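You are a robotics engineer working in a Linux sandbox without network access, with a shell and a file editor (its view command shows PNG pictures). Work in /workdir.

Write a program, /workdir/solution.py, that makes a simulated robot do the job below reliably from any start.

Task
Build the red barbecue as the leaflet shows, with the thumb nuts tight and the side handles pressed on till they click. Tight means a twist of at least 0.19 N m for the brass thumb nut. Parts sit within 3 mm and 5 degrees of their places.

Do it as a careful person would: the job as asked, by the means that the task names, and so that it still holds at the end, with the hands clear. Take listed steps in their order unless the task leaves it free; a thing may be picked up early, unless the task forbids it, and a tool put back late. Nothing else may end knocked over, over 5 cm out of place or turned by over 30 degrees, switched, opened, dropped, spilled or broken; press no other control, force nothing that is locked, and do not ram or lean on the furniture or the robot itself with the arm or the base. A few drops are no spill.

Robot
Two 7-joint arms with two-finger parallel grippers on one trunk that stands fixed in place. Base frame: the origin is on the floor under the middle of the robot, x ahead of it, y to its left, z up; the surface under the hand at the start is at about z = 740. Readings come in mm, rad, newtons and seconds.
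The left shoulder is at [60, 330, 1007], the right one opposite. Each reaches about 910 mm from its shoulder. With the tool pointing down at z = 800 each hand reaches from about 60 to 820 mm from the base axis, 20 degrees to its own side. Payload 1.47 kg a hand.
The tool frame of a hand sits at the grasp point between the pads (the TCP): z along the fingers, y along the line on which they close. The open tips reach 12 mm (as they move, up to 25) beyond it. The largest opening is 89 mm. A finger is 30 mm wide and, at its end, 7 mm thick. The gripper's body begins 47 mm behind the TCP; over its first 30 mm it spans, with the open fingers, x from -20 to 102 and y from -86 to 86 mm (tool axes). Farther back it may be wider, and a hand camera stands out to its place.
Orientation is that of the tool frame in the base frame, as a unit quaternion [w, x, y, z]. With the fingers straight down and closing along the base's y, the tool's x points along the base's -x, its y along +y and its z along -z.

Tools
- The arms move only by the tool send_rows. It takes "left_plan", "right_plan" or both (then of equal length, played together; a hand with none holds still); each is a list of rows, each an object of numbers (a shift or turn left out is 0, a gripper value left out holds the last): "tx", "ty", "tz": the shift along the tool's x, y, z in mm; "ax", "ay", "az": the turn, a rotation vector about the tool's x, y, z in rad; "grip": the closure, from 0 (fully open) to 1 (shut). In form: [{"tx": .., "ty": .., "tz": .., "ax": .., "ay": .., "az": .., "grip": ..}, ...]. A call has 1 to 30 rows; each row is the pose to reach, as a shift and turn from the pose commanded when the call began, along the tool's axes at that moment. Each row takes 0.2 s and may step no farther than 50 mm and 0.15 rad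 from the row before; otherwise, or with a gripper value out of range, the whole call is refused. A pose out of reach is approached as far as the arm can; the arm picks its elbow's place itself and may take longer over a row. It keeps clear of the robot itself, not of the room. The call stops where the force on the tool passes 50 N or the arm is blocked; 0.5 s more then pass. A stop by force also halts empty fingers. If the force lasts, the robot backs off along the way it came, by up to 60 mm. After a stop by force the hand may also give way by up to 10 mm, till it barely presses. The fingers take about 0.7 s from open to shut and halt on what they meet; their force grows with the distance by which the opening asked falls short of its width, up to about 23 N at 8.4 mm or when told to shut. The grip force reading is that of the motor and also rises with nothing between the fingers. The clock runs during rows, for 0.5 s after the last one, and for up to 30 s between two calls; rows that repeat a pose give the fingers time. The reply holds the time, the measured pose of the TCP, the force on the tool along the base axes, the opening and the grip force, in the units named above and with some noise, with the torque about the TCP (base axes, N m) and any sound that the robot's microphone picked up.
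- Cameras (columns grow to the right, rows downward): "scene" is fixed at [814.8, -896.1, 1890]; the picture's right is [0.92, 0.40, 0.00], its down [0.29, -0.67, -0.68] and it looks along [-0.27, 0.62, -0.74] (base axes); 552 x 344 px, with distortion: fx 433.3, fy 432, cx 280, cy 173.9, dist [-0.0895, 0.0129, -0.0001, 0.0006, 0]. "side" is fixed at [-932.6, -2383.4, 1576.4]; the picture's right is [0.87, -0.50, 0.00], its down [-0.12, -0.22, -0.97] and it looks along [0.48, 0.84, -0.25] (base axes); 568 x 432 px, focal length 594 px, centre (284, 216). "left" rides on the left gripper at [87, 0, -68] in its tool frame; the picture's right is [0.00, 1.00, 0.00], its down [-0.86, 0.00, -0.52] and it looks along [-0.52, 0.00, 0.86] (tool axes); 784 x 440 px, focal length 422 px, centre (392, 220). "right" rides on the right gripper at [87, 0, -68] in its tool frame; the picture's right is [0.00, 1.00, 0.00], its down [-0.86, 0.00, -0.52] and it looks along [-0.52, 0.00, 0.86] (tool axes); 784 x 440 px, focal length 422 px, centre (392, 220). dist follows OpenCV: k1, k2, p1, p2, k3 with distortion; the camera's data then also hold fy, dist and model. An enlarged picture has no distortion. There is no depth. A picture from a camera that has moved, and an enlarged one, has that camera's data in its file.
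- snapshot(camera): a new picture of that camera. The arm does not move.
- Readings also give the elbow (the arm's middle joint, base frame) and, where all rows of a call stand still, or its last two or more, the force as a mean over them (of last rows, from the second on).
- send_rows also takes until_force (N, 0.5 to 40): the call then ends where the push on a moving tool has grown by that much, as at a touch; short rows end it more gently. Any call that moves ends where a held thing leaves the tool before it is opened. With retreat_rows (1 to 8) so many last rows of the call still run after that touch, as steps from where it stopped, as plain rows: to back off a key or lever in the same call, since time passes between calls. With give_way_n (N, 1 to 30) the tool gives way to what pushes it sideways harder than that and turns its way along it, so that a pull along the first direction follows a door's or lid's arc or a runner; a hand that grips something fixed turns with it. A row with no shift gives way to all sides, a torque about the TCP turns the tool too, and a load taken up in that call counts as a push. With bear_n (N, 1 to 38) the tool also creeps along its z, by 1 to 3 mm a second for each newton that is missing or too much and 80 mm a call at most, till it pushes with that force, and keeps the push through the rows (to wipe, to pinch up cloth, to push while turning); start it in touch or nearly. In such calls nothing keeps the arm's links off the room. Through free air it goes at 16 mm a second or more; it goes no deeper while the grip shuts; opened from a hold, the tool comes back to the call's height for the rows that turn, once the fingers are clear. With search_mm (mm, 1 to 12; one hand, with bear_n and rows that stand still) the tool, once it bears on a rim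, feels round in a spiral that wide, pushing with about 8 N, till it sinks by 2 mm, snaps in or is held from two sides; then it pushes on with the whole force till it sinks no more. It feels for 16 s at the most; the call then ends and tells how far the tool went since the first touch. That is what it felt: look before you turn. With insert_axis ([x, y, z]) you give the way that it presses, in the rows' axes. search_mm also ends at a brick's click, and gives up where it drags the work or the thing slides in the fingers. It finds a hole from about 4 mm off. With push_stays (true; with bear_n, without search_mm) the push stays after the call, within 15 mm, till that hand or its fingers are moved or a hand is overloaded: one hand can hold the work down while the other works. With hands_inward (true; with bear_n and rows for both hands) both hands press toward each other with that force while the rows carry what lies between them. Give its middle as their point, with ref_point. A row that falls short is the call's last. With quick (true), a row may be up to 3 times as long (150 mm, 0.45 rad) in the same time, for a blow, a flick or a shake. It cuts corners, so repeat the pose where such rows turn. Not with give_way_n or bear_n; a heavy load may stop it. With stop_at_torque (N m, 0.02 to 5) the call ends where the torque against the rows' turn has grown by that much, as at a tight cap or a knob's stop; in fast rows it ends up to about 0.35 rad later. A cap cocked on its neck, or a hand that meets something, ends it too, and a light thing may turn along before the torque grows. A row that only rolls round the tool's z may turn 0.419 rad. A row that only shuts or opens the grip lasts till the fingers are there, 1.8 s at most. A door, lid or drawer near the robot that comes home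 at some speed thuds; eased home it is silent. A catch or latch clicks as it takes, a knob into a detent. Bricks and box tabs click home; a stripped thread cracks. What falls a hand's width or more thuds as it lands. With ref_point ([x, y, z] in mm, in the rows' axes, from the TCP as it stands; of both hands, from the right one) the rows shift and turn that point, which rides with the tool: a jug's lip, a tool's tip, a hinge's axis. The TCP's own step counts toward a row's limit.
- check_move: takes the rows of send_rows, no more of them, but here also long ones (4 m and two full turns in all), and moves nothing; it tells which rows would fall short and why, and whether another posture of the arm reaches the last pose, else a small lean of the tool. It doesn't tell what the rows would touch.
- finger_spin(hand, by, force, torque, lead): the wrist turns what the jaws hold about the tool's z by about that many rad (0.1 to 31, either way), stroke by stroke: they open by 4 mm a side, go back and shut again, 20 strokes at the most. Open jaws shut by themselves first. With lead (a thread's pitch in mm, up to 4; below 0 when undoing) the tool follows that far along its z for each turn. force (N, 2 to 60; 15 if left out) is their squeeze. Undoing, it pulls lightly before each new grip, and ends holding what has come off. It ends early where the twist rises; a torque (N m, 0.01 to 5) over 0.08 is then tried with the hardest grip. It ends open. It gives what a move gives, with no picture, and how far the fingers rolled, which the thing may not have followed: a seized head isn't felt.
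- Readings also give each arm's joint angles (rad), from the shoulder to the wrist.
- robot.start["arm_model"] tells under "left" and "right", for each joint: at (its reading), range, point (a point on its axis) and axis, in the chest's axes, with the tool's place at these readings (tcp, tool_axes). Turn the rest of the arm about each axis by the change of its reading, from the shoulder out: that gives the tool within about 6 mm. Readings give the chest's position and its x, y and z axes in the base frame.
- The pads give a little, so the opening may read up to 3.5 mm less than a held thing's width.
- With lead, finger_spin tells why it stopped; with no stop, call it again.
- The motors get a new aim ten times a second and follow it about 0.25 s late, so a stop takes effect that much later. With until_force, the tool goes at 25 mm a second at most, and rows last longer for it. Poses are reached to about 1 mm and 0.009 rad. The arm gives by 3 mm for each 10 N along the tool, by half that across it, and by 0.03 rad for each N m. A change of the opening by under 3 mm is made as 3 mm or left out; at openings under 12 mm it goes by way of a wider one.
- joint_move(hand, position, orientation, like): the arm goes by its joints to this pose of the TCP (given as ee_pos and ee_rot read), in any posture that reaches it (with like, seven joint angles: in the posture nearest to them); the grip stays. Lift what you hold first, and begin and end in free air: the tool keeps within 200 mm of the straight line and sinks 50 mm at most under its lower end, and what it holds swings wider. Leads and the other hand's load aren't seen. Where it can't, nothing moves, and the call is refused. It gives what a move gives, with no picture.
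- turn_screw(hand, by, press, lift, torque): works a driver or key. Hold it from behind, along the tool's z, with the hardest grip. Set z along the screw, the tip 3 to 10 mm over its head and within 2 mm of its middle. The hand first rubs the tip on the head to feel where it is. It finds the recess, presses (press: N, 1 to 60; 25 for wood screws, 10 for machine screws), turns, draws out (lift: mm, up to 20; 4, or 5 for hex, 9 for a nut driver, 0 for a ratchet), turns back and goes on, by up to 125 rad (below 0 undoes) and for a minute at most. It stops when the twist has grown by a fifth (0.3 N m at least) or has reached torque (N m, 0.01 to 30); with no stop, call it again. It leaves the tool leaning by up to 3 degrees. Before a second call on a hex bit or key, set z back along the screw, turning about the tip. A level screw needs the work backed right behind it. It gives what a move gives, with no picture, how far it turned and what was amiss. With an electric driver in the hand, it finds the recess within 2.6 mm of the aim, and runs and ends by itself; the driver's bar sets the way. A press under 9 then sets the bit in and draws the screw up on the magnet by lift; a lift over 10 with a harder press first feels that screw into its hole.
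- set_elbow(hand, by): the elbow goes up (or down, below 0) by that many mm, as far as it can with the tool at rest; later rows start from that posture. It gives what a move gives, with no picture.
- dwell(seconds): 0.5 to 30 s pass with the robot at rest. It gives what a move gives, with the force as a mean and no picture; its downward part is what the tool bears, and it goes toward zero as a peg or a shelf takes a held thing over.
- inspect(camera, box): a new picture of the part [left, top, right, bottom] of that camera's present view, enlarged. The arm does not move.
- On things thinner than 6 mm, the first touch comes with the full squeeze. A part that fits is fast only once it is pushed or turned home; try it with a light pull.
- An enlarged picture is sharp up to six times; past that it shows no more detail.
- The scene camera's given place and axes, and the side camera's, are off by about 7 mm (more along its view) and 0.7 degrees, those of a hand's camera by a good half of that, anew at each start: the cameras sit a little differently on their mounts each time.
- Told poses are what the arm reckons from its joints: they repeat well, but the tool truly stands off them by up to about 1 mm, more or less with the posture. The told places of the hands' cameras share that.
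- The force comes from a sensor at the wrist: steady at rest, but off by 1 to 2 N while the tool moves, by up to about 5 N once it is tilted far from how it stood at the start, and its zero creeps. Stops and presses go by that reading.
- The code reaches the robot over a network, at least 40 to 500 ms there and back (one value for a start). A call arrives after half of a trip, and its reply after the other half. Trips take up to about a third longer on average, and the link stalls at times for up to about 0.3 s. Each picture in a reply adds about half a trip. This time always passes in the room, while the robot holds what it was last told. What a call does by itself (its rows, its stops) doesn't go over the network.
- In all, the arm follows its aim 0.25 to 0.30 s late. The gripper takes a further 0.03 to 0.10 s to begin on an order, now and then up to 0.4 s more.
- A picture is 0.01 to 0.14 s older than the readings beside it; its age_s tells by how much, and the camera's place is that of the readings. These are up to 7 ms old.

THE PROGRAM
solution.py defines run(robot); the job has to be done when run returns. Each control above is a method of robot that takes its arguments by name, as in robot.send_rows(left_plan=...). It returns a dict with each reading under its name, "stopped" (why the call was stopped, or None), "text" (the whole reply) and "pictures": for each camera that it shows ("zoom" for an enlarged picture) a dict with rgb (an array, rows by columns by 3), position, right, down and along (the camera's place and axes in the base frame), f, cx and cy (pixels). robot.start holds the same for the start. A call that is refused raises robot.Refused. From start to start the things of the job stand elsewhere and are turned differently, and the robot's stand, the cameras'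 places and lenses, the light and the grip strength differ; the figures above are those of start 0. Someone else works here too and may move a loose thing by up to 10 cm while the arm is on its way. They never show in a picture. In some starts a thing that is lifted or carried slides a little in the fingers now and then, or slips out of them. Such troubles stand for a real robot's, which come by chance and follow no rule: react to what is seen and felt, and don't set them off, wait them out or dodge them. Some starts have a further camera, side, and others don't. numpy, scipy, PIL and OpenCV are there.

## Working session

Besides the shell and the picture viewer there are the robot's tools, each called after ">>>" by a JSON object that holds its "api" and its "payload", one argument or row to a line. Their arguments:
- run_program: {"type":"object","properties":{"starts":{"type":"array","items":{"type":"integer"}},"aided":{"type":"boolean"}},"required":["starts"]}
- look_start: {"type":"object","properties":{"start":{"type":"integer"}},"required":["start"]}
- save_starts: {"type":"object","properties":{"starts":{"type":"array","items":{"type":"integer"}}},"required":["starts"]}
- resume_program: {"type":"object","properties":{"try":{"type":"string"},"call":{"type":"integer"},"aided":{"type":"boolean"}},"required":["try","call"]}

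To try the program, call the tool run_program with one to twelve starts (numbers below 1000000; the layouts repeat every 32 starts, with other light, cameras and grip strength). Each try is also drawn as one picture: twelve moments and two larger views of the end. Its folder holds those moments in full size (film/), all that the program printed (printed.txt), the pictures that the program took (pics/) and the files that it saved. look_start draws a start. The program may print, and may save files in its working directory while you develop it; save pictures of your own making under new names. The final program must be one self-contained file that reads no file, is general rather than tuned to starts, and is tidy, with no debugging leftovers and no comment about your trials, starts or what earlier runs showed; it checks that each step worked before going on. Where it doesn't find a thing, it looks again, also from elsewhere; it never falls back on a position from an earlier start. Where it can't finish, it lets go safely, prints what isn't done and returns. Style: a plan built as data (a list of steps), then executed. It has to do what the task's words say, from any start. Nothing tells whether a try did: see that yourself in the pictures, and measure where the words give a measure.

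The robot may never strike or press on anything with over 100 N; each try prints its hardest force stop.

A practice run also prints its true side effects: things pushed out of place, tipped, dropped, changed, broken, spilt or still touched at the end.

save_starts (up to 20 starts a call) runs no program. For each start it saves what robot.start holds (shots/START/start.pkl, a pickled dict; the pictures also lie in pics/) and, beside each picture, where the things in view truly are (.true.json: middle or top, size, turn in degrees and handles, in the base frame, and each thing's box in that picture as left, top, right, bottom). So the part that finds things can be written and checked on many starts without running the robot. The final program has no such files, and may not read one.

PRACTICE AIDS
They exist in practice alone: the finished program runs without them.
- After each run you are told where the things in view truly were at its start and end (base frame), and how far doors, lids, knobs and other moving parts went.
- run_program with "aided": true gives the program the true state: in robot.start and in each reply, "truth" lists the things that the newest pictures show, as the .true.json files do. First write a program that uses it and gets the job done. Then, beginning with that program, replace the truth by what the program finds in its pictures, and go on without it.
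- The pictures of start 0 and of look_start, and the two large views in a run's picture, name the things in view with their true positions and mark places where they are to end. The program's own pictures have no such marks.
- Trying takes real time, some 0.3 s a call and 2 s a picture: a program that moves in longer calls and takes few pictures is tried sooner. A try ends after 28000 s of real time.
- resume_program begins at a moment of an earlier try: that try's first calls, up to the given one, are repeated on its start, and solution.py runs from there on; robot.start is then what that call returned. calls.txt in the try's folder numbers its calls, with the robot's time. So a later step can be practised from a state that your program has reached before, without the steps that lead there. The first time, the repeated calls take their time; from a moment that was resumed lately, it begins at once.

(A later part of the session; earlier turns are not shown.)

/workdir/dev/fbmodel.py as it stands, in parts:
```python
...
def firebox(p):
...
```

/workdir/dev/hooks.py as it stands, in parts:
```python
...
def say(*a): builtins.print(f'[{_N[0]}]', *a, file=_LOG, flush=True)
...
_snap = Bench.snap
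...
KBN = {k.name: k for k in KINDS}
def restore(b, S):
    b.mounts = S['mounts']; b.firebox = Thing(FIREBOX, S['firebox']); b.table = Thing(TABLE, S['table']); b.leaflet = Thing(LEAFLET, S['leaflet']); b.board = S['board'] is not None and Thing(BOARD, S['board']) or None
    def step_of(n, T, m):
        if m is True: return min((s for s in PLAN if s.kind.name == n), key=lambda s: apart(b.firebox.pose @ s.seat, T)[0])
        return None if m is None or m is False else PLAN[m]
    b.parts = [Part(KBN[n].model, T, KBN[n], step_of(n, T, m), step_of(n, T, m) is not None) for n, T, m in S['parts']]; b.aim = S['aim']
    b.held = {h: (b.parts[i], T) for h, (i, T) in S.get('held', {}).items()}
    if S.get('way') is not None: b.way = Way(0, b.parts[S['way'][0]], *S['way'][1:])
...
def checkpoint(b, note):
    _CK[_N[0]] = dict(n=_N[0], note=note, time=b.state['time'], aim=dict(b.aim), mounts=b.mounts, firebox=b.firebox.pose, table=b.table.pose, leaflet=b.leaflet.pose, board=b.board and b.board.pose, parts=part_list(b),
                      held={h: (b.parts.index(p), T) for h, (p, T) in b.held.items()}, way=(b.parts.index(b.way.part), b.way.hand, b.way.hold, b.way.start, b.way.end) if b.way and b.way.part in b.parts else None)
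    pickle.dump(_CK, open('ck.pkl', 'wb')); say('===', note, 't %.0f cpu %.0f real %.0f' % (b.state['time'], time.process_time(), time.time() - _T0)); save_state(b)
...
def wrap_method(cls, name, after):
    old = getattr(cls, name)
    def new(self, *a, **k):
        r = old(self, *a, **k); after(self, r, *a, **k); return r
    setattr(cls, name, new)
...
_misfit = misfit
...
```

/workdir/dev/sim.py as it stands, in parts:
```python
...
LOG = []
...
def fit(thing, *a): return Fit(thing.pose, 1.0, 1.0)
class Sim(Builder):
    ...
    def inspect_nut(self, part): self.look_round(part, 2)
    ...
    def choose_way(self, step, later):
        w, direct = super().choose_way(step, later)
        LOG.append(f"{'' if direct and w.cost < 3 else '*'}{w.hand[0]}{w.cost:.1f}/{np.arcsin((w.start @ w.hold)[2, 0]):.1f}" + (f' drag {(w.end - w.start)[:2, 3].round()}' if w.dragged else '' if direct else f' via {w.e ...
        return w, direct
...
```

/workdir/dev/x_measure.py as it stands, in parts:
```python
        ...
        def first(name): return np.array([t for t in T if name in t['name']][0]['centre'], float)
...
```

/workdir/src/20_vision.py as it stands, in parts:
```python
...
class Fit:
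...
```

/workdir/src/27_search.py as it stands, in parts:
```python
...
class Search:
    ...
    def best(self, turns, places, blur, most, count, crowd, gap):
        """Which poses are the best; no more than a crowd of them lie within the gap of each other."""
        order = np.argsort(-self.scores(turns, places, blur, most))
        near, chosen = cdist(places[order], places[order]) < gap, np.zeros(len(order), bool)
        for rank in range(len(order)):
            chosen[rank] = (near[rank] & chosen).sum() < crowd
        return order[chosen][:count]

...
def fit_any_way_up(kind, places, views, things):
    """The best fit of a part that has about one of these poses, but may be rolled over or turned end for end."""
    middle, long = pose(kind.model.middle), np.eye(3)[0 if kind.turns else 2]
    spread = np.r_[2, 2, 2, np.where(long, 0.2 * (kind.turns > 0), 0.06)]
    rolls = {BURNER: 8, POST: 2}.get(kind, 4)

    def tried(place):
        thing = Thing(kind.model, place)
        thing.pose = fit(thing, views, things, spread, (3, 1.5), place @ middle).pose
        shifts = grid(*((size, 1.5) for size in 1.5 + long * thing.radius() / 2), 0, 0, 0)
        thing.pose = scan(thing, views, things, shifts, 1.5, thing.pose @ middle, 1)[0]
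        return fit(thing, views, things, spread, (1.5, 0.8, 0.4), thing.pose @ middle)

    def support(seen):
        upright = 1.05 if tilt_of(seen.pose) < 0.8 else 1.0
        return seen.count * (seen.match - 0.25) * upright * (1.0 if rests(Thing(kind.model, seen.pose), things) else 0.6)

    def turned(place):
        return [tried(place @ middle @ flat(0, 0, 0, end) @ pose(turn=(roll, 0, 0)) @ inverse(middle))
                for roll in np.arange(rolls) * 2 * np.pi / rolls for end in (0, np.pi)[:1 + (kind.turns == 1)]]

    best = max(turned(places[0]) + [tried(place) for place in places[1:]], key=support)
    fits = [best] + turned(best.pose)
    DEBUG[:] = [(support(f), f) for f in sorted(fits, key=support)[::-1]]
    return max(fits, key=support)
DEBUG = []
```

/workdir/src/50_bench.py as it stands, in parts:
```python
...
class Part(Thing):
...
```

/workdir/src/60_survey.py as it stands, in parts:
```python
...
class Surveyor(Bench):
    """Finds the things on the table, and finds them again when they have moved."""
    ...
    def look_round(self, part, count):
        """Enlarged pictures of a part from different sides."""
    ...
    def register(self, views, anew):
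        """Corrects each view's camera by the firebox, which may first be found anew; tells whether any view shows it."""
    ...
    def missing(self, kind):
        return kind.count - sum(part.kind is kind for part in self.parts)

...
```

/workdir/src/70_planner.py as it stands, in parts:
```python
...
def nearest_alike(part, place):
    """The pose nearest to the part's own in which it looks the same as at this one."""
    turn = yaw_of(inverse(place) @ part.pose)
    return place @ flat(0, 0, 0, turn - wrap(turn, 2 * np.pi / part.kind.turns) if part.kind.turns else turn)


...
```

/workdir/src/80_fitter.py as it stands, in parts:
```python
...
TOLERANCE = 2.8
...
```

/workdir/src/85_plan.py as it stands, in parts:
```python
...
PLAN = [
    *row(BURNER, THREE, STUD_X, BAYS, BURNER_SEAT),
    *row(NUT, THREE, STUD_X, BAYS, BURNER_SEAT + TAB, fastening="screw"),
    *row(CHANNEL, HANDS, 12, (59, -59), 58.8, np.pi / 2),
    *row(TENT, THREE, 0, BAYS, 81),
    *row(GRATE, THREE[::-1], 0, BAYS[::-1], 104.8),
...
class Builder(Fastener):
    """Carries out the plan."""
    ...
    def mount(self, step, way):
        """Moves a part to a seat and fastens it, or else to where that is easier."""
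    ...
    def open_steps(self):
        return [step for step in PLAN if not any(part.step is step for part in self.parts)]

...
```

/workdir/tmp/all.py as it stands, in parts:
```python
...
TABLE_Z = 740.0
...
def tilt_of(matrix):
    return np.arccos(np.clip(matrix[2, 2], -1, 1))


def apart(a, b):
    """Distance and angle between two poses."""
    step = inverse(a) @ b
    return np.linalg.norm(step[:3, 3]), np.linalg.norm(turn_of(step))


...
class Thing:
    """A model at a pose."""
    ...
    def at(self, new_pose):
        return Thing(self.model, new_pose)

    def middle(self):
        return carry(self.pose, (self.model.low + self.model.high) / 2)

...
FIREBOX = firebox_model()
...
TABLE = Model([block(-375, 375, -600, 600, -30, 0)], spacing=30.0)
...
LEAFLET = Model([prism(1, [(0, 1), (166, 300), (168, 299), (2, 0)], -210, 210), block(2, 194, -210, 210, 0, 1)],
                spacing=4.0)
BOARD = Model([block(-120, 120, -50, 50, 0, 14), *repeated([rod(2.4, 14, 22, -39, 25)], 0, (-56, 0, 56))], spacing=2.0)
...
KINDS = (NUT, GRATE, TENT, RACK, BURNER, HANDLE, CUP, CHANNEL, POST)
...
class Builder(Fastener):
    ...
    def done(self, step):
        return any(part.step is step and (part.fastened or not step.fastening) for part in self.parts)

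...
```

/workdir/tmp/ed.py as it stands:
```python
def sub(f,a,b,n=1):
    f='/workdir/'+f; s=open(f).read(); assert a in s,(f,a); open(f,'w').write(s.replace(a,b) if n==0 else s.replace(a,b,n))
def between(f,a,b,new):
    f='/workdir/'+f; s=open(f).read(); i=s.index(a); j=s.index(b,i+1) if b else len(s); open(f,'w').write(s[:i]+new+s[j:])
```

```bash
cd /workdir && cat src/85_plan.py; cat dev/hooks.py dev/x_run.py dev/sim.py dev/offb.py dev/lib.py
```

```text
# ---------------------------------------------------------------------------------------------
# The plan
# ---------------------------------------------------------------------------------------------

@dataclass(eq=False)
class Step:
    """A part, its seat in the firebox's frame, and how it is fastened there."""
    name: str
    kind: Kind
    seat: np.ndarray
    fastening: str = None


def row(kind, names, x, ys, z, yaw=0.0, fastening=None):
    return [Step(f"{name} {kind.name}".strip(), kind, flat(x, y, z, yaw), fastening) for name, y in zip(names, ys)]


THREE = ("left", "middle", "right")
PLAN = [
    *row(BURNER, THREE, STUD_X, BAYS, BURNER_SEAT),
    *row(NUT, THREE, STUD_X, BAYS, BURNER_SEAT + TAB, fastening="screw"),
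    *row(CHANNEL, HANDS, 12, (59, -59), 58.8, np.pi / 2),
    *row(TENT, THREE, 0, BAYS, 81),
    *row(GRATE, THREE[::-1], 0, BAYS[::-1], 104.8),
    *row(HANDLE, HANDS, 0, (209, -209), 79, fastening="click"),
    *row(CUP, [""], -102, [-212], 47),
    *row(POST, HANDS, 112, (192, -192), 75),
    *row(RACK, [""], 112, [0], 183, np.pi / 2),
]
MOST_TRIES = 12
STANDOFF = {None: 0.0, "screw": 8.0, "click": 11.0}     # how high over its seat a part rests before it is fastened


class Builder(Fastener):
    """Carries out the plan."""

    def choose_way(self, step, parts):
        """The next way for one of these parts; a part that lies askew comes first."""
        goal = self.firebox.pose @ step.seat
        halts = [self.firebox.pose @ later.seat for later in self.open_steps()[1:] if later.kind is step.kind and not later.fastening]
        turners = self.turners(goal) if step.fastening == "screw" else ()
        astray = [part for part in parts if part.middle()[2] > TABLE_Z + 40 and self.over_firebox(part.middle())]
        way = self.next_way(astray or sorted(parts, key=lambda part: -part.middle()[1] * step.seat[1, 3]), goal, turners, halts)
        self.part = way.part
        if step.kind is NUT:
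            if not self.confirm(way.part):
                raise Trouble("the thumb nut isn't where it was")
            way = self.next_way([way.part], goal, turners, halts)
        return way

    def mount(self, step, way):
        """Moves a part to a seat and fastens it, or else to where that is easier."""
        hand, part, seat = way.hand, way.part, inverse(self.firebox.pose) @ way.end
        if way.dragged:
            self.drag(way)
            return
        if way.first:
            self.hand_over(way)
        if seat[2, 3] > 30:
            self.post_lookout(way)
        if not way.first:
            self.take(way)
        if seat[2, 3] <= 30:
            self.put_down(hand, way.end)
            return
        self.heard, part.fastened = "", False
        self.seat(hand, seat, STANDOFF[step.fastening])
        if step.fastening == "screw":
            self.start_thread(hand)
        if step.fastening == "click":
            self.click(hand, part, (16.0, 26.0))
        self.let_go(hand)
        if step.fastening == "screw":
            self.screw(hand, part)
        self.rise_from(hand, part)
        if part.fastened or not step.fastening:
            self.check_seated(hand, part, seat)

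    def fasten(self, step, part):
        """Fastens a part that is loose in its seat."""
        if step.fastening == "click":
            hand = self.press(part)
        else:
            hand = self.reach_round(part)
            self.screw(hand, part)
            self.rise_from(hand, part)
        self.check_seated(hand, part, step.seat)

    def check_seated(self, hand, part, seat):
        part.pose = nearest_alike(part, self.firebox.pose @ seat)
        self.measure(hand, part, SEATED, part.pose @ pose(part.model.middle))
        if misfit(part, self.firebox.pose @ seat) > TOLERANCE:
            raise Trouble(f"the {part.kind.name} doesn't sit in its seat")

    def advance(self, step):
        """Does the next thing that the step needs; it is done once a part has been seen fast in its seat."""
        parts = [part for part in self.parts if part.kind is step.kind and not part.step]
        seated = [part for part in parts if misfit(part, self.firebox.pose @ step.seat, STANDOFF[step.fastening]) < TOLERANCE]
        self.lookout = None
        self.part = (seated or parts or [Part(step.kind.model, self.firebox.pose, step.kind)])[0]
        if not parts:
            raise Trouble(f"no {step.kind.name} is to be seen")
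        if not seated:
            self.mount(step, self.choose_way(step, parts))
        elif step.fastening and not self.part.fastened:
            self.fasten(step, self.part)
        else:
            self.part.step = step

    def open_steps(self):
        return [step for step in PLAN if not any(part.step is step for part in self.parts)]

    def free_hands(self):
        """Puts down what the hands hold, and lifts them clear."""
        for hand, (part, in_hand) in list(self.held.items()):
            if self.grips(hand, part.kind) and self.lift(hand, part.kind.lead + 5):
                spots = itertools.islice(self.free_spots(part), 20 * (part.kind is not POST))
                places = (self.stance(hand, part, spot, inverse(in_hand))[1] for spot in spots)
                self.put_down(hand, next((place for place in places if place is not None), self.source))
            elif hand in self.held:
                self.load(hand)
                del self.held[hand]
        for hand in HANDS:
            if self.room(hand, self.aim[hand], self.joints(hand), ROOM) < ROOM or self.aim[hand][2, 3] < TABLE_Z + 150:
                self.grip(hand, self.opening(hand) + PLAY)
                self.move(hand, raised(self.aim[hand], 60), step=5.0, until_force=18)

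    def recover(self):
        self.free_hands()
        self.look_again(self.part)

    def persist(self, action, *arguments):
        """Does something and, after any trouble, gets ready to go on."""
        try:
            action(*arguments)
        except Trouble as trouble:
            print(f"Trying again, because {trouble}.")
            for _ in range(2):
                with contextlib.suppress(Trouble):
                    return self.recover()
            self.recover()

    def build(self):
        self.survey()
        tries = collections.Counter()
        while self.open_steps():
            step = self.open_steps()[0]
            tries[step] += 1
            if tries[step] > MOST_TRIES:
                raise Trouble(f"the {step.name} wasn't fitted in {MOST_TRIES} tries")
            self.persist(self.advance, step)

    def withdraw(self):
        with contextlib.suppress(Trouble):
            self.free_hands()
        with contextlib.suppress(Trouble):
            self.go_home()


def run(robot):
    builder = Builder(robot)
    try:
        builder.build()
    except Trouble as trouble:
        print(f"Stopping, because {trouble}.")
    builder.withdraw()
    undone = [step.name for step in builder.open_steps()]
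    print(f"Not done: {', '.join(undone)}." if undone else "The barbecue is built.")


# ---- development hooks (never part of the final program) ----
import pickle, time, os, json, traceback
np.set_printoptions(suppress=True, linewidth=200, precision=2)
_LOG = open('dev.txt', 'w'); _T0 = time.time(); _N = [0]; _VIEWS = []; _FITS = []; _QUIET = [True]; _TRACE = []
import builtins
def say(*a): builtins.print(f'[{_N[0]}]', *a, file=_LOG, flush=True)
def tw(M): return twist_of(M) * [1, 1, 1, 1e3, 1e3, 1e3]
_call = Arms.call
def _logged_call(self, control, **k):
    try: r = _call(self, control, **k)
    except Trouble as e: say('REFUSED', e); raise
    _N[0] += 1
    _TRACE.append((_N[0], control, {a: b for a, b in k.items() if not a.endswith('_plan')}, {a: b for a, b in r.items() if a != 'pictures'}))
    extra = ' / '.join(l for l in r['text'].split('\n') if not l.startswith(('left_', 'right_', 'chest', 'time', 'left joints', 'right joints', 'stopped in row')))[:400]
    stop = str(r.get('stopped')).split('; the commanded')[0]
    if (r.get('stopped') and 'changed by as much' not in stop) or control not in ('send_rows', 'snapshot', 'inspect', 'joint_move') or 'bear_n' in k or any(w in r['text'] for w in ('reach', 'sound', 'heard', 'click', 'thud')):
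        say(control, 'stopped:', stop, '|', extra, *[('T', r[h + '_ft_torque'], self.force(h), self.opening(h)) for h in HANDS if 'stop_at_torque' in k and h + '_plan' in k], *[(h, self.force(h).round(1), self.tool(h)[2, 3]) for h in HANDS if 'bear_n' in k and h + '_plan' in k])
    return r
Arms.call = _logged_call
_snap = Bench.snap
def _logged_snap(self, hand, zoom_on=None):
    v = _snap(self, hand, zoom_on); v.n = _N[0]; v.zoom = zoom_on is not None
    _VIEWS.append(dict(n=v.n, hand=hand, zoom=v.zoom, opening=self.opening(hand), tool=self.tool(hand), other=(self.tool(OTHER[hand]), self.opening(OTHER[hand])), told=v.told, focal=v.focal, centre=v.centre)); return v
Bench.snap = _logged_snap
_travel = Bench.travel
def _logged_travel(self, hand, goal):
    _travel(self, hand, goal)
    _QUIET[0] or say('travel', hand, goal[:3, 3].round(), 'err', np.round(apart(goal, self.tool(hand)), 3), 'q', self.joints(hand).round(1))
Bench.travel = _logged_travel
def part_list(b): return [(p.kind.name, p.pose, PLAN.index(p.step) if p.step and (p.fastened or not p.step.fastening) else None) for p in b.parts]
def save_state(b, **more):
    pickle.dump(dict(views=_VIEWS, fits=_FITS, trace=_TRACE, mounts=b.mounts, firebox=b.firebox and b.firebox.pose, table=b.table and b.table.pose, leaflet=b.leaflet and b.leaflet.pose, board=b.board and b.board.pose, parts=part_list(b), **more), open('state.pkl', 'wb'))
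def start_number(): return int(os.getcwd().split('start')[-1])
KBN = {k.name: k for k in KINDS}
def restore(b, S):
    b.mounts = S['mounts']; b.firebox = Thing(FIREBOX, S['firebox']); b.table = Thing(TABLE, S['table']); b.leaflet = Thing(LEAFLET, S['leaflet']); b.board = S['board'] is not None and Thing(BOARD, S['board']) or None
    def step_of(n, T, m):
        if m is True: return min((s for s in PLAN if s.kind.name == n), key=lambda s: apart(b.firebox.pose @ s.seat, T)[0])
        return None if m is None or m is False else PLAN[m]
    b.parts = [Part(KBN[n].model, T, KBN[n], step_of(n, T, m), step_of(n, T, m) is not None) for n, T, m in S['parts']]; b.aim = S['aim']
    b.held = {h: (b.parts[i], T) for h, (i, T) in S.get('held', {}).items()}
    if S.get('way') is not None: b.way = Way(0, b.parts[S['way'][0]], *S['way'][1:])
_CK = {}
def checkpoint(b, note):
    _CK[_N[0]] = dict(n=_N[0], note=note, time=b.state['time'], aim=dict(b.aim), mounts=b.mounts, firebox=b.firebox.pose, table=b.table.pose, leaflet=b.leaflet.pose, board=b.board and b.board.pose, parts=part_list(b),
                      held={h: (b.parts.index(p), T) for h, (p, T) in b.held.items()}, way=(b.parts.index(b.way.part), b.way.hand, b.way.hold, b.way.start, b.way.end) if b.way and b.way.part in b.parts else None)
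    pickle.dump(_CK, open('ck.pkl', 'wb')); say('===', note, 't %.0f cpu %.0f real %.0f' % (b.state['time'], time.process_time(), time.time() - _T0)); save_state(b)
def resumed(b):
    """the checkpoint named in tmp/resume.txt (run folder, key), if this is a resumed try"""
    if b.state['time'] < 1: return None
    run, k = open('/workdir/tmp/resume.txt').read().split(); S = pickle.load(open(f'/workdir/runs/{run}/ck.pkl', 'rb'))[int(k)]
    restore(b, S); _N[0] = S['n']; say('resumed', run, k, S['time'], b.state['time']); return S
def wrap_method(cls, name, after):
    old = getattr(cls, name)
    def new(self, *a, **k):
        r = old(self, *a, **k); after(self, r, *a, **k); return r
    setattr(cls, name, new)
def F(b, hand): return 'F', b.force(hand).round(1), 'w', b.opening(hand)
def name_of(thing): return getattr(getattr(thing, 'kind', None), 'name', 'firebox' if thing.model is FIREBOX else '-')
_locate = locate
def locate(thing, views, blockers, spread, bounds, frame):
    r = _locate(thing, views, blockers, spread, bounds, frame)
    say('   loc', name_of(thing), [v.n for v in views], '%.2f/%.2f' % (r.match, r.weakest), 'moved', tw(inverse(frame) @ r.pose @ inverse(thing.pose) @ frame).round(1))
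    _FITS.append(dict(ns=[v.n for v in views], cams=[v.camera for v in views], kind=[k.name for k in KINDS if k.model is thing.model], before=[v.before and v.before.n for v in views], start=thing.pose, pose=r.pose, frame=frame, doubt=(spread, bounds),
                      blockers=[(name_of(t), t.pose) for t in blockers if name_of(t) != '-']))
    return r
_fit_nut = fit_nut
def fit_nut(*a):
    r = _fit_nut(*a); say('   fit_nut %.2f/%.2f' % (r.match, r.weakest), r.pose[:3, 3].round(1), 'tilt %.2f' % tilt_of(r.pose)); return r
_misfit = misfit
def misfit(part, seat, standoff=0.0):
    r = _misfit(part, seat, standoff); say('   misfit %.1f' % r, tw(inverse(nearest_alike(part, seat)) @ part.pose).round(1)); return r
wrap_method(Planner, 'next_way', lambda b, r, *a: say('WAY', r[0].hand, 'cost %.2f' % r[0].cost, 'lean %.2f' % np.arcsin((r[0].start @ r[0].hold)[2, 0]), 'from', r[0].start[:3, 3].round(), 'to', r[0].end[:3, 3].round(), 'direct' if r[1] else 'DRAG' if r[0].dragged else 'HALT'))
wrap_method(Handler, 'take', lambda b, r, way: say('took', *F(b, way.hand)))
wrap_method(Fastener, 'screw', lambda b, r, hand, *a: say('screwed', *F(b, hand), 't', b.state['time']))
wrap_method(Fastener, 'start_thread', lambda b, r, hand, *a: say('thread', r, *F(b, hand), b.tool(hand)[2, 3]))
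wrap_method(Surveyor, 'find_parts', lambda b, r, *a: say('missing', [(k.name, b.missing(k)) for k in KINDS if b.missing(k)]))
_review = Surveyor.review
def review(b, views):
    before = list(b.parts); _review(b, views); say('review lost', [(p.kind.name, p.middle().round()) for p in before if p not in b.parts])
Surveyor.review = review

_CFG = {}; exec(open('/workdir/tmp/cfg.py').read(), _CFG)
_survey, _advance, _recover, _withdraw, _run = Builder.survey, Builder.advance, Builder.recover, Builder.withdraw, run
def survey(b):
    S = resumed(b)
    if S is None: _survey(b)
    _QUIET[0] = False
    for k in _CFG['skip'](start_number()): _SKIP.add(PLAN[k])
    exec(open('/workdir/tmp/pre.txt').read(), {**globals(), 'b': b})
    if S and S.get('note', '').startswith('TROUBLE'): b.recover()
_SKIP = set(); _done = Builder.done
def advance(b, step):
    checkpoint(b, f'STEP {PLAN.index(step)} {step.name}')
    try: _advance(b, step)
    except Trouble as e: checkpoint(b, f'TROUBLE {e}'); raise
def recover(b):
    try: _recover(b)
    except Trouble as e: say('TROUBLE IN RECOVERY', e); raise
def withdraw(b):
    if b.table: checkpoint(b, 'END')
    _withdraw(b); save_state(b)
Builder.survey, Builder.advance, Builder.recover, Builder.withdraw = survey, advance, recover, withdraw
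Builder.done = lambda b, step: step in _SKIP or _done(b, step)
def print(*a): say('PRINT', *a)
def run(robot):
    try: _run(robot)
    except Exception: say(traceback.format_exc())
    import resource; say('memory', resource.getrusage(0).ru_maxrss // 1024)
"""kinematic dry run of the plan from a checkpoint, with perfect perception: sim.py RUN[:KEY] ..."""
exec(open('/workdir/dev/offb.py').read())
LOG = []
def locate(thing, views, blockers, spread, bounds, frame):
    counts = [len(visible_edges(thing, v, blockers)[0]) for v in views]
    full = len(visible_edges(thing, Sight(looking_at(thing.middle(), 600, 0) @ CAMERA_IN_TOOL), [])[0])
    if sum(counts) < 0.25 * full and thing.model is not FIREBOX: LOG.append(f'POOR SIGHT {counts}/{full}')
    return Fit(thing.pose, 1.0, 1.0) if sum(counts) > 5 else Fit(thing.pose)
def fit(thing, *a): return Fit(thing.pose, 1.0, 1.0)
class Sim(Builder):
    clock = 0
    def put(self, hand, tool, joints):
        x, y, z, w = Rotation.from_matrix(tool[:3, :3]).as_quat(); self.aim[hand] = tool
        self.state.update({f'{hand}_ee_pos': tool[:3, 3], f'{hand}_ee_rot': [w, x, y, z], f'{hand}_joint angles': joints})
    def call(self, control, **k):
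        for hand in HANDS:
            if hand + '_plan' in k: self.grip(hand, 88.7 * (1 - k[hand + '_plan'][-1]['grip']))
    def grip(self, hand, opening):
        w = self.way
        if opening == 0 and w and not w.dragged and w.hand == hand and apart(w.part.pose @ w.hold, self.aim[hand])[0] < 5: opening = w.part.kind.width
        self.state[f'{hand}_gripper_width'] = opening
    def touches(self, hand, tool):
        if tool[2, 3] >= self.aim[hand][2, 3] - 1e-6: return hand in self.held and self.way.part.kind is NUT and self.threaded
        if hand in self.held:
            part, T = self.held[hand]; at = part.at(tool @ T)
            return at.probes()[:, 2].min() < TABLE_Z or (np.linalg.norm((at.pose - self.way.end)[:2, 3]) < 3 and at.pose[2, 3] < self.way.end[2, 3])
        return self.opening(hand) < 1 and clearance(self.gripper(hand, tool), [self.way.part], 1) < -0.3
    threaded = False
    def start_thread(self, hand): self.threaded = True; r = super().start_thread(hand); self.threaded = False; return r
    def send(self, hand, poses, openings=(), **options):
        self.clock += 0.2 * len(poses) + 0.8
        for p in poses:
            j = best_posture(hand, p, self.joints(hand), 1.0)[0]
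            if j is None: LOG.append(f'unreach {hand} {p[:3, 3].round()}'); j = self.joints(hand)
            if 'until_force' in options and self.touches(hand, p): return 'touch'
            self.put(hand, p, j)
        if len(openings): self.state[f'{hand}_gripper_width'] = openings[-1]
        if 'bear_n' in options: self.heard += 'snap'
        return 'torque' if 'stop_at_torque' in options else None
    def swing(self, hand, tool, joints): self.put(hand, tool, joints); self.clock += 3.5
    def snap(self, hand, zoom_on=None): return self.sight(hand, self.tool(hand))
    def inspect_nut(self, part): self.look_round(part, 2)
    def put_down(self, hand, place):
        part = self.held[hand][0]; super().put_down(hand, place); t = tilt_of(part.pose)
        if t > 0.02:
            axis = unit(np.cross(UP, part.pose[:3, 2])); goal = 0 if t < 0.8 else np.pi / 2
            part.pose[:3, :3] = pose(turn=axis * (goal - t))[:3, :3] @ part.pose[:3, :3]; part.pose = on_table(part, part.pose)
    def choose_way(self, step, later):
        w, direct = super().choose_way(step, later)
        LOG.append(f"{'' if direct and w.cost < 3 else '*'}{w.hand[0]}{w.cost:.1f}/{np.arcsin((w.start @ w.hold)[2, 0]):.1f}" + (f' drag {(w.end - w.start)[:2, 3].round()}' if w.dragged else '' if direct else f' via {w.end[:3, 3].round()}'))
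        return w, direct
    def post_lookout(self, way):
        super().post_lookout(way)
        if not self.lookout: LOG.append('NO LOOKOUT')
    def follow(self, hand, goal):
        r = super().follow(hand, goal)
        if not r and self.lookout and goal is self.lookout[0]: LOG.append('LOOKOUT BLOCKED')
        return r
def simulate(name, steps=range(20), edit=None):
    run, *key = name.split(':'); d = glob.glob(f'/workdir/runs/{run}*')[0]
    key = int(key[0]) if key else min(pickle.load(open(d + '/ck.pkl', 'rb')))
    b = builder_at(run, key); b.__class__ = Sim; t0 = time.time(); out = []
    if edit: edit(b)
    for k in steps:
        LOG.clear()
        for leg in range(6):
            if b.done(PLAN[k]): break
            try: b.advance(PLAN[k])
            except Trouble as e:
                LOG.append(f'TROUBLE {e}')
                try: b.free_hands()
                except Trouble as e: LOG.append(f'IN RECOVERY {e}'); b.held.clear()
                if sum('TROUBLE' in l for l in LOG) > 1: break
        if not b.done(PLAN[k]):
            LOG.append('NOT DONE'); loose = [p for p in b.parts if p.kind is PLAN[k].kind and not p.step]
            if loose: p = loose[0]; LOG.append(str(carry(inverse(b.firebox.pose), p.middle()).round())); p.pose = b.firebox.pose @ PLAN[k].seat; p.step = PLAN[k]; p.fastened = True
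        if len(LOG) > 1 + (PLAN[k].kind is NUT) or any(l[0] == '*' for l in LOG): out.append(f'{k}: ' + ' '.join(dict.fromkeys(LOG)))
    try: b.go_home()
    except Trouble as e: out.append(f'HOME {e}')
    print(run, '%.0fs' % (time.time() - t0), 'clock %.0f' % b.clock, '\n    '.join([''] + out), flush=True); return b
if __name__ == '__main__':
    for name in sys.argv[1:]: simulate(name)
"""offline Builder at a checkpoint of a run"""
exec(open('/workdir/dev/lib.py').read())
KBN = {k.name: k for k in KINDS}
class FakeRobot:
    class Refused(Exception): pass
    def __init__(self, start): self.start = start
def builder_at(run, key, upto=None):
    d = glob.glob(f'/workdir/runs/{run}*')[0]; CK = pickle.load(open(d + '/ck.pkl', 'rb')); S = CK[key]; st = {}
    for n, c, k, r in pickle.load(open(d + '/state.pkl', 'rb'))['trace']:
        if n <= (upto or key): st.update(r)
    b = Builder(FakeRobot(st))
    b.mounts = S['mounts']; b.firebox = Thing(FIREBOX, S['firebox']); b.table = Thing(TABLE, S['table']); b.leaflet = Thing(LEAFLET, S['leaflet']); b.board = S['board'] is not None and Thing(BOARD, S['board']) or None
    b.parts = [Part(KBN[n].model, T, KBN[n], None if m is None else PLAN[m], m is not None) for n, T, m in S['parts']]
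    if upto is None: b.aim = S['aim']
    b.held = {h: (b.parts[i], T) for h, (i, T) in S.get('held', {}).items()}
    return b
def nm(b, t): return getattr(getattr(t, 'kind', None), 'name', None) or {id(FIREBOX): 'firebox', id(KNOBS): 'knobs', id(LEAFLET): 'leaflet', id(BOARD): 'board', id(WALL_AND_SHELF): 'wall', id(PEDESTAL): 'pedestal'}[id(t.model)]
def why(b, hand, tool, joints=None):
    joints, strain = (joints, 0) if joints is not None else best_posture(hand, tool)
    if joints is None: return 'no posture'
    g = b.gripper(hand, tool); limb = limb_points(hand, joints)
    return 'strain %.2f' % strain, [(nm(b, t), round(clearance(g, [t], 30))) for t in b.obstacles() if clearance(g, [t], 30) < 30], 'limb', [(nm(b, t), round(t.distance(limb, 100) - 62)) for t in b.obstacles() if t.distance(limb, 100) < 92 and t not in b.pedestals], 'off', round(b.elbow_room(hand, tool, joints))
import pickle,json,glob,os,sys,time
exec(compile(''.join(open(f).read() for f in sorted(glob.glob('/workdir/src/*.py'))),'/workdir/tmp/all.py','exec'))
open('/workdir/tmp/all.py','w').write(''.join(open(f).read() for f in sorted(glob.glob('/workdir/src/*.py'))))
sys.path.insert(0,'/workdir/dev')
from sheet import sheet
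np.set_printoptions(suppress=True,linewidth=200,precision=2)
def truth(s): return json.load(open(f'/workdir/shots/{s%32}/pics/000_scene.true.json'))['things']
def truthF(s):
    t=[t for t in truth(s) if 'firebox' in t['name']][0]
    return flat(*t['centre'][:2],740,np.radians(t['yaw']+90))@flat(15,8.5)
def logviews(run,mounts=None):
    L=pickle.load(open(f'/workdir/runs/{run}/log.pkl','rb'))
    return [View(p,p['hand'],p['reading'][p['hand']+'_gripper_width'] if 'reading' in p else 88,np.eye(4) if mounts is None else mounts[p['hand']]) for p in L]
def draw(view,things,blockers=(),scale=1,im=None,col=(0,255,0)):
    if im is None: im=cv2.resize(view.rgb,None,fx=scale,fy=scale,interpolation=cv2.INTER_CUBIC)
    for t in things:
        P,T=visible_edges(t,view,[b for b in blockers if b is not t],5000)
        for u,v in zip(view.pixels(P-T*.3),view.pixels(P+T*.3)):
            cv2.line(im,tuple((((u+.5)*scale-.5)*16).astype(int)),tuple((((v+.5)*scale-.5)*16).astype(int)),col,1,cv2.LINE_AA,4)
    return im
def tw(M): return twist_of(M)*[1,1,1,1e3,1e3,1e3]
def load_run(run):
    """state and views (dict by my call number) of a run"""
    d=glob.glob(f'/workdir/runs/{run}*')[0]; S=pickle.load(open(d+'/state.pkl','rb'))
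    fs=[f for f in sorted(glob.glob(d+'/pics/*.png'),key=lambda f:int(os.path.basename(f).split('_')[0])) if not os.path.basename(f).startswith('000')]
    fs=fs[len(fs)-len(S['views']):]
    class Lazy(dict):
        def __missing__(self,n):
            k=[v['n'] for v in S['views']].index(n); v=S['views'][k]; T=v['told']
            pic=dict(rgb=np.ascontiguousarray(cv2.imread(fs[k])[:,:,::-1]),position=T[:3,3],right=T[:3,0],down=T[:3,1],along=T[:3,2],f=v['focal'],cx=v['centre'][0]+.5,cy=v['centre'][1]+.5)
            w=View(pic,v['hand'],S['mounts'][v['hand']],[Thing(gripper_model(round(v['opening']),False),v.get('tool',T@inverse(CAMERA_IN_TOOL)))]+([Thing(gripper_model(round(v['other'][1]),True),v['other'][0])] if 'other' in v else [])); w.n=n; w.file=fs[k]; self[n]=w; return w
    S['ns']=[v['n'] for v in S['views']]
    return S,Lazy()
def replay(S,W,n):
    """thing, views, blockers, record of the part's locate that used view n"""
    K={k.name:k for k in KINDS}; f=[f for f in S['fits'] if n in f['ns'] and f['kind']][-1]
    views=[W[m] for m in f['ns']]
    for v,c in zip(views,f['cams']): v.camera=c
    for v,m in zip(views,f.get('before',[])): v.before=m and W[m]
    bl=[]
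    for name,T in f['blockers']: bl+=[Thing(FIREBOX,T),Thing(KNOBS,T)] if name=='firebox' else [Part(K[name].model,T,K[name])]
    bl+=[Thing(LEAFLET,S['leaflet'])]
    k=K[f['kind'][0]]; return Part(k.model,f['start'],k),views,bl,f
```

```bash
cd /workdir && cat tmp/ed.py tmp/cfg.py tmp/pre.txt tmp/sum.sh tmp/log.sh dev/x_drop.py tmp/srch.py tmp/show2.py tmp/crop.py; ls runs | tail -30; du -sh runs; df -h . | tail -1
```

```text
def sub(f,a,b,n=1):
    f='/workdir/'+f; s=open(f).read(); assert a in s,(f,a); open(f,'w').write(s.replace(a,b) if n==0 else s.replace(a,b,n))
def between(f,a,b,new):
    f='/workdir/'+f; s=open(f).read(); i=s.index(a); j=s.index(b,i+1) if b else len(s); open(f,'w').write(s[:i]+new+s[j:])
skip = lambda s: []
#!/bin/bash
# sum.sh RUN : troubles and ends of a batch
cd /workdir; for d in runs/$1*; do echo "## $d $(grep -h 'END\|memory' $d/dev.txt | sed 's/=== //' | tr '\n' ' ')"
awk '/=== STEP/{step=$4} /TROUBLE|PRINT (Stop|Not)|Traceback|Error|HALT|DRAG|review lost \[\(|missing \[\(/{print step": "$0}' $d/dev.txt | sed 's/stopped in row/row/; s/; the commanded pose.*//; s/np.float64//g; s/array//g; s/  */ /g; s/=== TROUBLE/T/; s/ t [0-9]* cpu.*//; s/arm was stopped on its way//' | cut -c1-${2:-150} | head -${3:-25}; done
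#!/bin/bash
# log.sh RUN [width] : the short form of a dev log
cd /workdir; for d in runs/$1*; do echo "## $d"
grep -v "travel\|loc firebox" $d/dev.txt | sed 's/stopped: stopped in row/row/; s/the force on the tool changed by as much as was asked/touch/; s/np.float64//g; s/array//g; s/  */ /g; s/\[ /[/g' | cut -c1-${2:-230}; cat $d/printed.txt; done

# dev experiment: pictures of parts that have been let fall on their way
def run(robot):
    b = Builder(robot); s = start_number(); rng = np.random.default_rng(s); drops = []
    try:
        b.survey(); checkpoint(b, 'SURVEYED')
        order = [BURNER, CHANNEL, HANDLE, TENT, POST, CUP, GRATE, RACK, NUT, CHANNEL, HANDLE, BURNER]
        for k in range(8):
            kind = order[(s * 5 + k) % len(order)]
            try:
                step = rng.choice([t for t in PLAN if t.kind is kind]); goal = b.firebox.pose @ step.seat
                parts = [p for p in b.parts if p.kind is kind]
                if not parts: continue
                if kind is NUT: b.inspect_nut(parts[0]); parts = parts[:1]
                way = b.best_way(parts, goal, {})
                if not way.part: way = b.best_way(parts, parts[0].pose, {}, limit=3)
                if not way.part: continue
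                b.way = way; hand = way.hand; b.take(way); part = way.part
                a = b.aim[hand]; top = b.tool_for(hand, way.end, hover_height(part, way.end)); a = raised(a, max(top[2, 3] - a[2, 3], 0))
                share = rng.uniform(0.05, 0.9); at = between(a, top, share); d = unit((top - a)[:3, 3] + 1e-3)
                if rng.random() < 0.4: at = raised(at, 15) @ pose(turn=(rng.choice([-0.7, 0.7]), 0, 0))
                b.travel(hand, at)
                b.send(hand, [pose(d * 30 * i) @ at for i in (1, 2, 3)], [0, kind.width + 20, kind.width + 20])
                del b.held[hand]; b.parts.remove(part); spot = (at @ inverse(way.hold) @ pose((kind.model.low + kind.model.high) / 2))[:3, 3]
                b.move(hand, raised(b.aim[hand], 60))
                b.call("send_rows", left_plan=[{"grip": 1.0}], right_plan=[{"grip": 1.0}])
                points = carry(b.table.pose, area((0, 0), TABLE.high[:2] - 10, 10, 40)); points = points[np.linalg.norm((points - spot)[:, :2], axis=1) < 220]
                points[(np.abs(carry(inverse(b.firebox.pose), points)[:, :2]) < (170, 200)).all(1), 2] = TABLE_Z + 115
                fb, b.firebox = b.firebox, None; keep = b.parts; n0 = _N[0]
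                things = b.things; b.firebox = fb
                blockers = [fb, b.leaflet]; views = []
                lack = np.full(len(points), 2.4)
                for _ in range(5):
                    def worth(sight): return sight.shows(points, blockers) * unit(sight.camera[:3, 3] - points)[:, 2] ** 2
                    def fault(sight):
                        ray = unit(sight.camera[:3, 3] - target)
                        return 6 * (1 - worth(sight) @ lack / lack.sum()) + 2 * sum(max(0, 0.5 - np.linalg.norm(ray - unit(v.camera[:3, 3] - target))) for v in views)
                    target = (points * lack[:, None] ** 2).sum(0) / (lack ** 2).sum()
                    views.append(b.look(target, (400,), fault)); lack = (lack - worth(views[-1])).clip(0.05)
                drops.append(dict(kind=kind.name, spot=spot, ns=[v.n for v in views], parts=part_list(b), start=way.start)); say('DROP', kind.name, spot.round(), [v.n for v in views])
            except Trouble as e:
                say('TROUBLE', kind.name, e)
                with contextlib.suppress(Trouble): b.free_hands()
                b.held.clear()
            save_state(b, drops=drops)
    except Exception: say(traceback.format_exc())
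    save_state(b, drops=drops)
exec(open('/workdir/dev/lib.py').read())
K={k.name:k for k in KINDS}; TN={'burner':'short burner tube','heat tent':'short heat tent','grate':'narrow iron grate'}
ims=[]
for run in sys.argv[1:]:
    S,W=load_run(run); TR={n:r for n,c,k,r in S['trace']}; extra=[]
    for i,d in enumerate(S['drops']):
        kind=K[d['kind']]; views=[W[n] for n in d['ns']]
        if kind is NUT: continue
        known=[Part(K[n].model,T,K[n]) for n,T,_ in d['parts']]
        things=[Thing(FIREBOX,S['firebox']),Thing(KNOBS,S['firebox']),Thing(LEAFLET,S['leaflet']),Thing(BOARD,S['board'])]+known+extra
        t0=time.time(); c=np.r_[d['spot'][:2],TABLE_Z+65]
        found=Search(kind,views,things+[Thing(TABLE,S['table'])],c).places(c,np.array([200,200,65]),3); t1=time.time()
        tr={}
        for n in d['ns']:
            for t in TR[n].get('truth',[]):
                if t['name']==TN.get(kind.name,kind.name) and all(np.linalg.norm(p.middle()-t['centre'])>10 for p in known+extra if p.kind is kind): tr[tuple(t['centre'])]=t
        err=lambda p:min([np.linalg.norm(Thing(kind.model,p).middle()-k) for k in tr]+[999])
        c=Thing(kind.model,found[0]).middle(); fit_any_way_up(kind,Search(kind,views,things,c).places(c,np.ones(3)*(25+Thing(kind.model,found[0]).radius()/3),3),views,things); fits=[f for _,f in DEBUG]; show=[]
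        for s_,f in DEBUG: f.s=s_
        for f in fits:
            if all(apart(f.pose,g.pose)[1]>.3 for g in show): show.append(f)
        print(run[-3:],i,kind.name,'%.0f+%.0fs'%(t1-t0,time.time()-t1),[t['tilt'] for k,t in tr.items()][:2],[int(err(p)) for p in found],' | '.join('%d:%.2f/%.2f e%d t%d'%(f.s,f.match,f.weakest,err(f.pose),np.degrees(tilt_of(f.pose))) for f in show[:3]),flush=True)
        t=Part(kind.model,fits[0].pose,kind); extra.append(t)
        n=min(d['ns'],key=lambda n:np.linalg.norm(W[n].pixels(t.middle()[None])[0]-(392,170))); v=W[n]
        im=draw(v,[t]); im=cv2.resize(im,(392,220),interpolation=cv2.INTER_AREA); cv2.putText(im,f"{run[-3:]}.{i} {d['kind']} {n}",(5,20),0,.5,(255,255,0),1); ims.append(im)
while len(ims)%4: ims.append(ims[0]*0)
cv2.imwrite('/workdir/tmp/a.png',np.vstack([np.hstack(ims[i:i+4]) for i in range(0,len(ims),4)])[:,:,::-1])
exec(open('/workdir/dev/lib.py').read())
# show2.py RUN:n ... : views with the last part fit that used them and the firebox of that fit
K={k.name:k for k in KINDS}; ims=[]; R={}
for a in sys.argv[1:]:
    run,n=a.split(':'); plain=n.endswith('p'); n=int(n.rstrip('p'))
    if run not in R: R[run]=load_run(run)
    S,W=R[run]; v=W[n]; im=v.rgb.copy()
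    if not plain:
        t,views,bl,f=replay(S,W,n); t=t.at(f['pose']); fb=[b for b in bl if b.model is FIREBOX]
        im=draw(v,fb,bl+[t],im=im,col=(0,160,255)); im=draw(v,[t],bl,im=im)
    im=cv2.resize(im,(784,440)); cv2.putText(im,str(n),(5,20),0,.7,(255,255,0),2); ims.append(im)
while len(ims)%2: ims.append(ims[0]*0)
cv2.imwrite('/workdir/tmp/a.png',np.vstack([np.hstack(ims[i:i+2]) for i in range(0,len(ims),2)])[:,:,::-1])
exec(open('/workdir/dev/lib.py').read())
# crop.py RUN:n:x0,y0,x1,y1[:scale] ...
ims=[];R={}
for a in sys.argv[1:]:
    run,n,*rest=a.split(':')
    if run not in R: R[run]=load_run(run)
    im=R[run][1][int(n)].rgb
    if rest: x0,y0,x1,y1=map(int,rest[0].split(',')); im=im[y0:y1,x0:x1]
    s=min(520/im.shape[1],400/im.shape[0]); im=cv2.resize(im,None,fx=s,fy=s,interpolation=cv2.INTER_CUBIC); t=np.zeros((400,520,3),np.uint8); t[:im.shape[0],:im.shape[1]]=im; cv2.putText(t,n,(5,20),0,.7,(255,255,0),2); ims.append(t)
while len(ims)%3: ims.append(ims[0]*0)
cv2.imwrite('/workdir/tmp/a.png',np.vstack([np.hstack(ims[i:i+3]) for i in range(0,len(ims),3)])[:,:,::-1])
034_start170
034_start204
034_start209
034_start211
034_start212
034_start213
034_start214
034_start215
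034_start216
034_start217
035_start170
035_start204
035_start209
035_start211
035_start212
035_start213
035_start214
035_start215
035_start216
035_start217
036_start218
036_start219
036_start220
036_start221
036_start222
036_start223
036_start224
036_start225
036_start226
036_start227
3.1G	runs
/dev/vda        252G  4.8G   77G   6% /
```

```bash
cd /workdir/tmp && cat > e1.py <<'EOF'
from ed import *
H='dev/hooks.py'
sub(H,"def part_list(b): return [(p.kind.name, p.pose, PLAN.index(p.step) if p.step and (p.fastened or not p.step.fastening) else None) for p in b.parts]",
"def part_list(b): return [(p.kind.name, p.pose, PLAN.index(p.step) if p.step else None) for p in b.parts]")
between(H,"def restore(b, S):","_CK = {}",'''def restore(b, S):
    b.mounts = S['mounts']; b.firebox = Thing(FIREBOX, S['firebox']); b.table = Thing(TABLE, S['table']); b.leaflet = Thing(LEAFLET, S['leaflet']); b.board = S['board'] is not None and Thing(BOARD, S['board']) or None
    b.parts = [Part(KBN[n].model, T, KBN[n], None if m is None else PLAN[m], f or m is not None) for (n, T, m), f in zip(S['parts'], S.get('fastened', [False] * 99))]; b.aim = S['aim']
    b.held = {h: (b.parts[i], T) for h, (i, T) in S.get('held', {}).items()}; b.source = S.get('source'); b.misses = S.get('misses', [])
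    if S.get('part'):
        i, n, T = S['part']; b.part = b.parts[i] if i is not None else Part(KBN[n].model, T, KBN[n])
''')
sub(H,"way=(b.parts.index(b.way.part), b.way.hand, b.way.hold, b.way.start, b.way.end) if b.way and b.way.part in b.parts else None)",
"fastened=[p.fastened for p in b.parts], source=b.source, misses=list(b.misses),\n                      part=b.part and (b.parts.index(b.part) if b.part in b.parts else None, b.part.kind.name, b.part.pose))")
between(H,"wrap_method(Planner, 'next_way'","wrap_method(Handler, 'take'",'''def way_text(b, r):
    if r.first: return f'PASS {r.first.hand}->{r.hand} cost {r.cost:.2f} from {r.first.start[:3, 3].round()} meet {r.first.end[:3, 3].round()} to {r.end[:3, 3].round()}'
    direct = r.end[2, 3] > TABLE_Z + 30
    return f"{r.hand} cost {r.cost:.2f} lean {np.arcsin((r.start @ r.hold)[2, 0]):.2f} from {r.start[:3, 3].round()} tilt {tilt_of(r.start):.2f} to {r.end[:3, 3].round()} " + ('DRAG' if r.dragged else 'direct' if direct else 'HALT')
wrap_method(Planner, 'next_way', lambda b, r, *a: say('WAY', way_text(b, r)))
_confirm = Surveyor.confirm; _CONF = []
def confirm(b, part):
    n0, start, t0 = _N[0], part.pose, time.process_time(); known = [(p.kind.name, p.pose) for p in b.parts if p is not part]
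    r = _confirm(b, part)
    views = [v for v in _LIVE if v.n > n0]
    _CONF.append(dict(kind=part.kind.name, start=start, pose=part.pose, ok=r, ns=[v.n for v in views], cams=[v.camera for v in views], known=known, firebox=b.firebox.pose))
    say('CONFIRM', part.kind.name, r, [v.n for v in views], 'from', Thing(part.model, start).middle().round(), 'to', part.middle().round(), 'tilt %.2f' % tilt_of(part.pose), 'cpu %.0f' % (time.process_time() - t0)); return r
Surveyor.confirm = confirm
_faw = fit_any_way_up
def fit_any_way_up(*a):
    r = _faw(*a); say('   any way up %.2f/%.2f' % (r.match, r.weakest), 'tilt %.2f' % tilt_of(r.pose)); return r
wrap_method(Surveyor, 'look_again', lambda b, r, part: say('LOOKED AGAIN', part.kind.name, 'missing', [(k.name, b.missing(k)) for k in KINDS if b.missing(k)], 'cpu %.0f' % time.process_time()))
''')
sub(H,"v = _snap(self, hand, zoom_on); v.n = _N[0]; v.zoom = zoom_on is not None","v = _snap(self, hand, zoom_on); v.n = _N[0]; v.zoom = zoom_on is not None; _LIVE.append(v)")
sub(H,"_QUIET = [True];","_QUIET = [True]; _LIVE = collections.deque(maxlen=4);")
sub(H,"pickle.dump(dict(views=_VIEWS, fits=_FITS,","pickle.dump(dict(views=_VIEWS, fits=_FITS, confirms=_CONF,")
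sub(H,"getattr(getattr(thing, 'kind', None), 'name', 'firebox' if thing.model is FIREBOX else '-')","getattr(getattr(thing, 'kind', None), 'name', 'firebox' if thing.model is FIREBOX or len(thing.model.solids) >= len(FIREBOX.solids) else '-')")
X='dev/x_run.py'
sub(X,"_SKIP = set(); _done = Builder.done","_SKIP = set(); _open = Builder.open_steps")
sub(X,"Builder.done = lambda b, step: step in _SKIP or _done(b, step)","Builder.open_steps = lambda b: [s for s in _open(b) if s not in _SKIP]")
sub(X,"    checkpoint(b, f'STEP {PLAN.index(step)} {step.name}')\n","    if not any(p.kind is step.kind and not p.step and _misfit(p, b.firebox.pose @ step.seat) < TOLERANCE and (p.fastened or not step.fastening) for p in b.parts): checkpoint(b, f'STEP {PLAN.index(step)} {step.name}')\n")
sub('src/27_search.py','''    fits = [best] + turned(best.pose)
    DEBUG[:] = [(support(f), f) for f in sorted(fits, key=support)[::-1]]
    return max(fits, key=support)
DEBUG = []
''','''    return max([best] + turned(best.pose), key=support)
''')
S='dev/sim.py'
sub(S,"def fit(thing, *a): return Fit(thing.pose, 1.0, 1.0)","def fit(thing, *a): return Fit(thing.pose, 1.0, 1.0, None, 999)")
sub(S,"    clock = 0\n","    clock = 0; way = None\n    def register(self, views, anew): return True\n    def mount(self, step, way): self.way = way; super().mount(step, way)\n")
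between(S,"        w = self.way\n","        self.state[f'{hand}_gripper_width'] = opening",'''        w = self.way
        for v in (w, w and w.first):
            if opening == 0 and v and not v.dragged and v.hand == hand and apart(v.part.pose @ v.hold, self.aim[hand])[0] < 5: opening = v.part.kind.width
''')
sub(S,"    def inspect_nut(self, part): self.look_round(part, 2)","    def confirm(self, part): self.look_round(part, 2); return True")
between(S,"    def choose_way(self, step, later):","    def post_lookout",'''    def choose_way(self, step, parts):
        t0 = time.time(); w = super().choose_way(step, parts); direct = apart(nearest_alike(w.part.at(w.end) if 0 else Part(w.part.model, w.end, w.part.kind), self.firebox.pose @ step.seat), w.end)[0] < 1
        if w.first: LOG.append(f'*PASS {w.first.hand[0]}>{w.hand[0]} {w.cost:.1f} meet {w.first.end[:3, 3].round()} to {w.end[:3, 3].round()} ({time.time() - t0:.0f}s)')
        else: LOG.append(f"{'' if direct and w.cost < 3 else '*'}{w.hand[0]}{w.cost:.1f}/{np.arcsin((w.start @ w.hold)[2, 0]):.1f}" + (f' drag {(w.end - w.start)[:2, 3].round()}' if w.dragged else '' if direct else f' via {w.end[:3, 3].round()}') + (f' ({time.time() - t0:.0f}s)' if time.time() - t0 > 15 else ''))
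        return w
''')
sub(S,"for leg in range(6):\n            if b.done(PLAN[k]): break","for leg in range(8):\n            if PLAN[k] not in b.open_steps(): break")
sub(S,"if not b.done(PLAN[k]):","if PLAN[k] in b.open_steps():")
sub('dev/offb.py',"    b.held = {h","    for p, f in zip(b.parts, S.get('fastened', [])): p.fastened = f\n    b.source = S.get('source')\n    if S.get('part'):\n        i, n, T = S['part']; b.part = b.parts[i] if i is not None else Part(KBN[n].model, T, KBN[n])\n    b.held = {h")
EOF
python3 e1.py && cd .. && ./build.sh dev/x_run.py && ./build.sh && ls runs | grep "^03[356]" | tr '\n' ' ' && time python3 dev/sim.py 033_start175
```

```text
033_start164 033_start168 033_start169 033_start170 033_start171 033_start172 033_start173 033_start174 033_start175 033_start176 033_start177 033_start178 035_start170 035_start204 035_start209 035_start211 035_start212 035_start213 035_start214 035_start215 035_start216 035_start217 036_start218 036_start219 036_start220 036_start221 036_start222 036_start223 036_start224 036_start225 036_start226 036_start227 033_start175 72s clock 949 
    3: *r2.2/-0.0 via [225.   3. 740.] l0.3/0.0
    5: *r6.4/1.2 via [ 225. -226.  756.] *l2.9/1.0 via [ 223. -218.  742.] l0.8/0.0
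    19: *l0.4/-0.0 drag [-21. -21.] l0.2/-0.0
real	1m12.435s
user	1m12.350s
sys	0m0.129s
```

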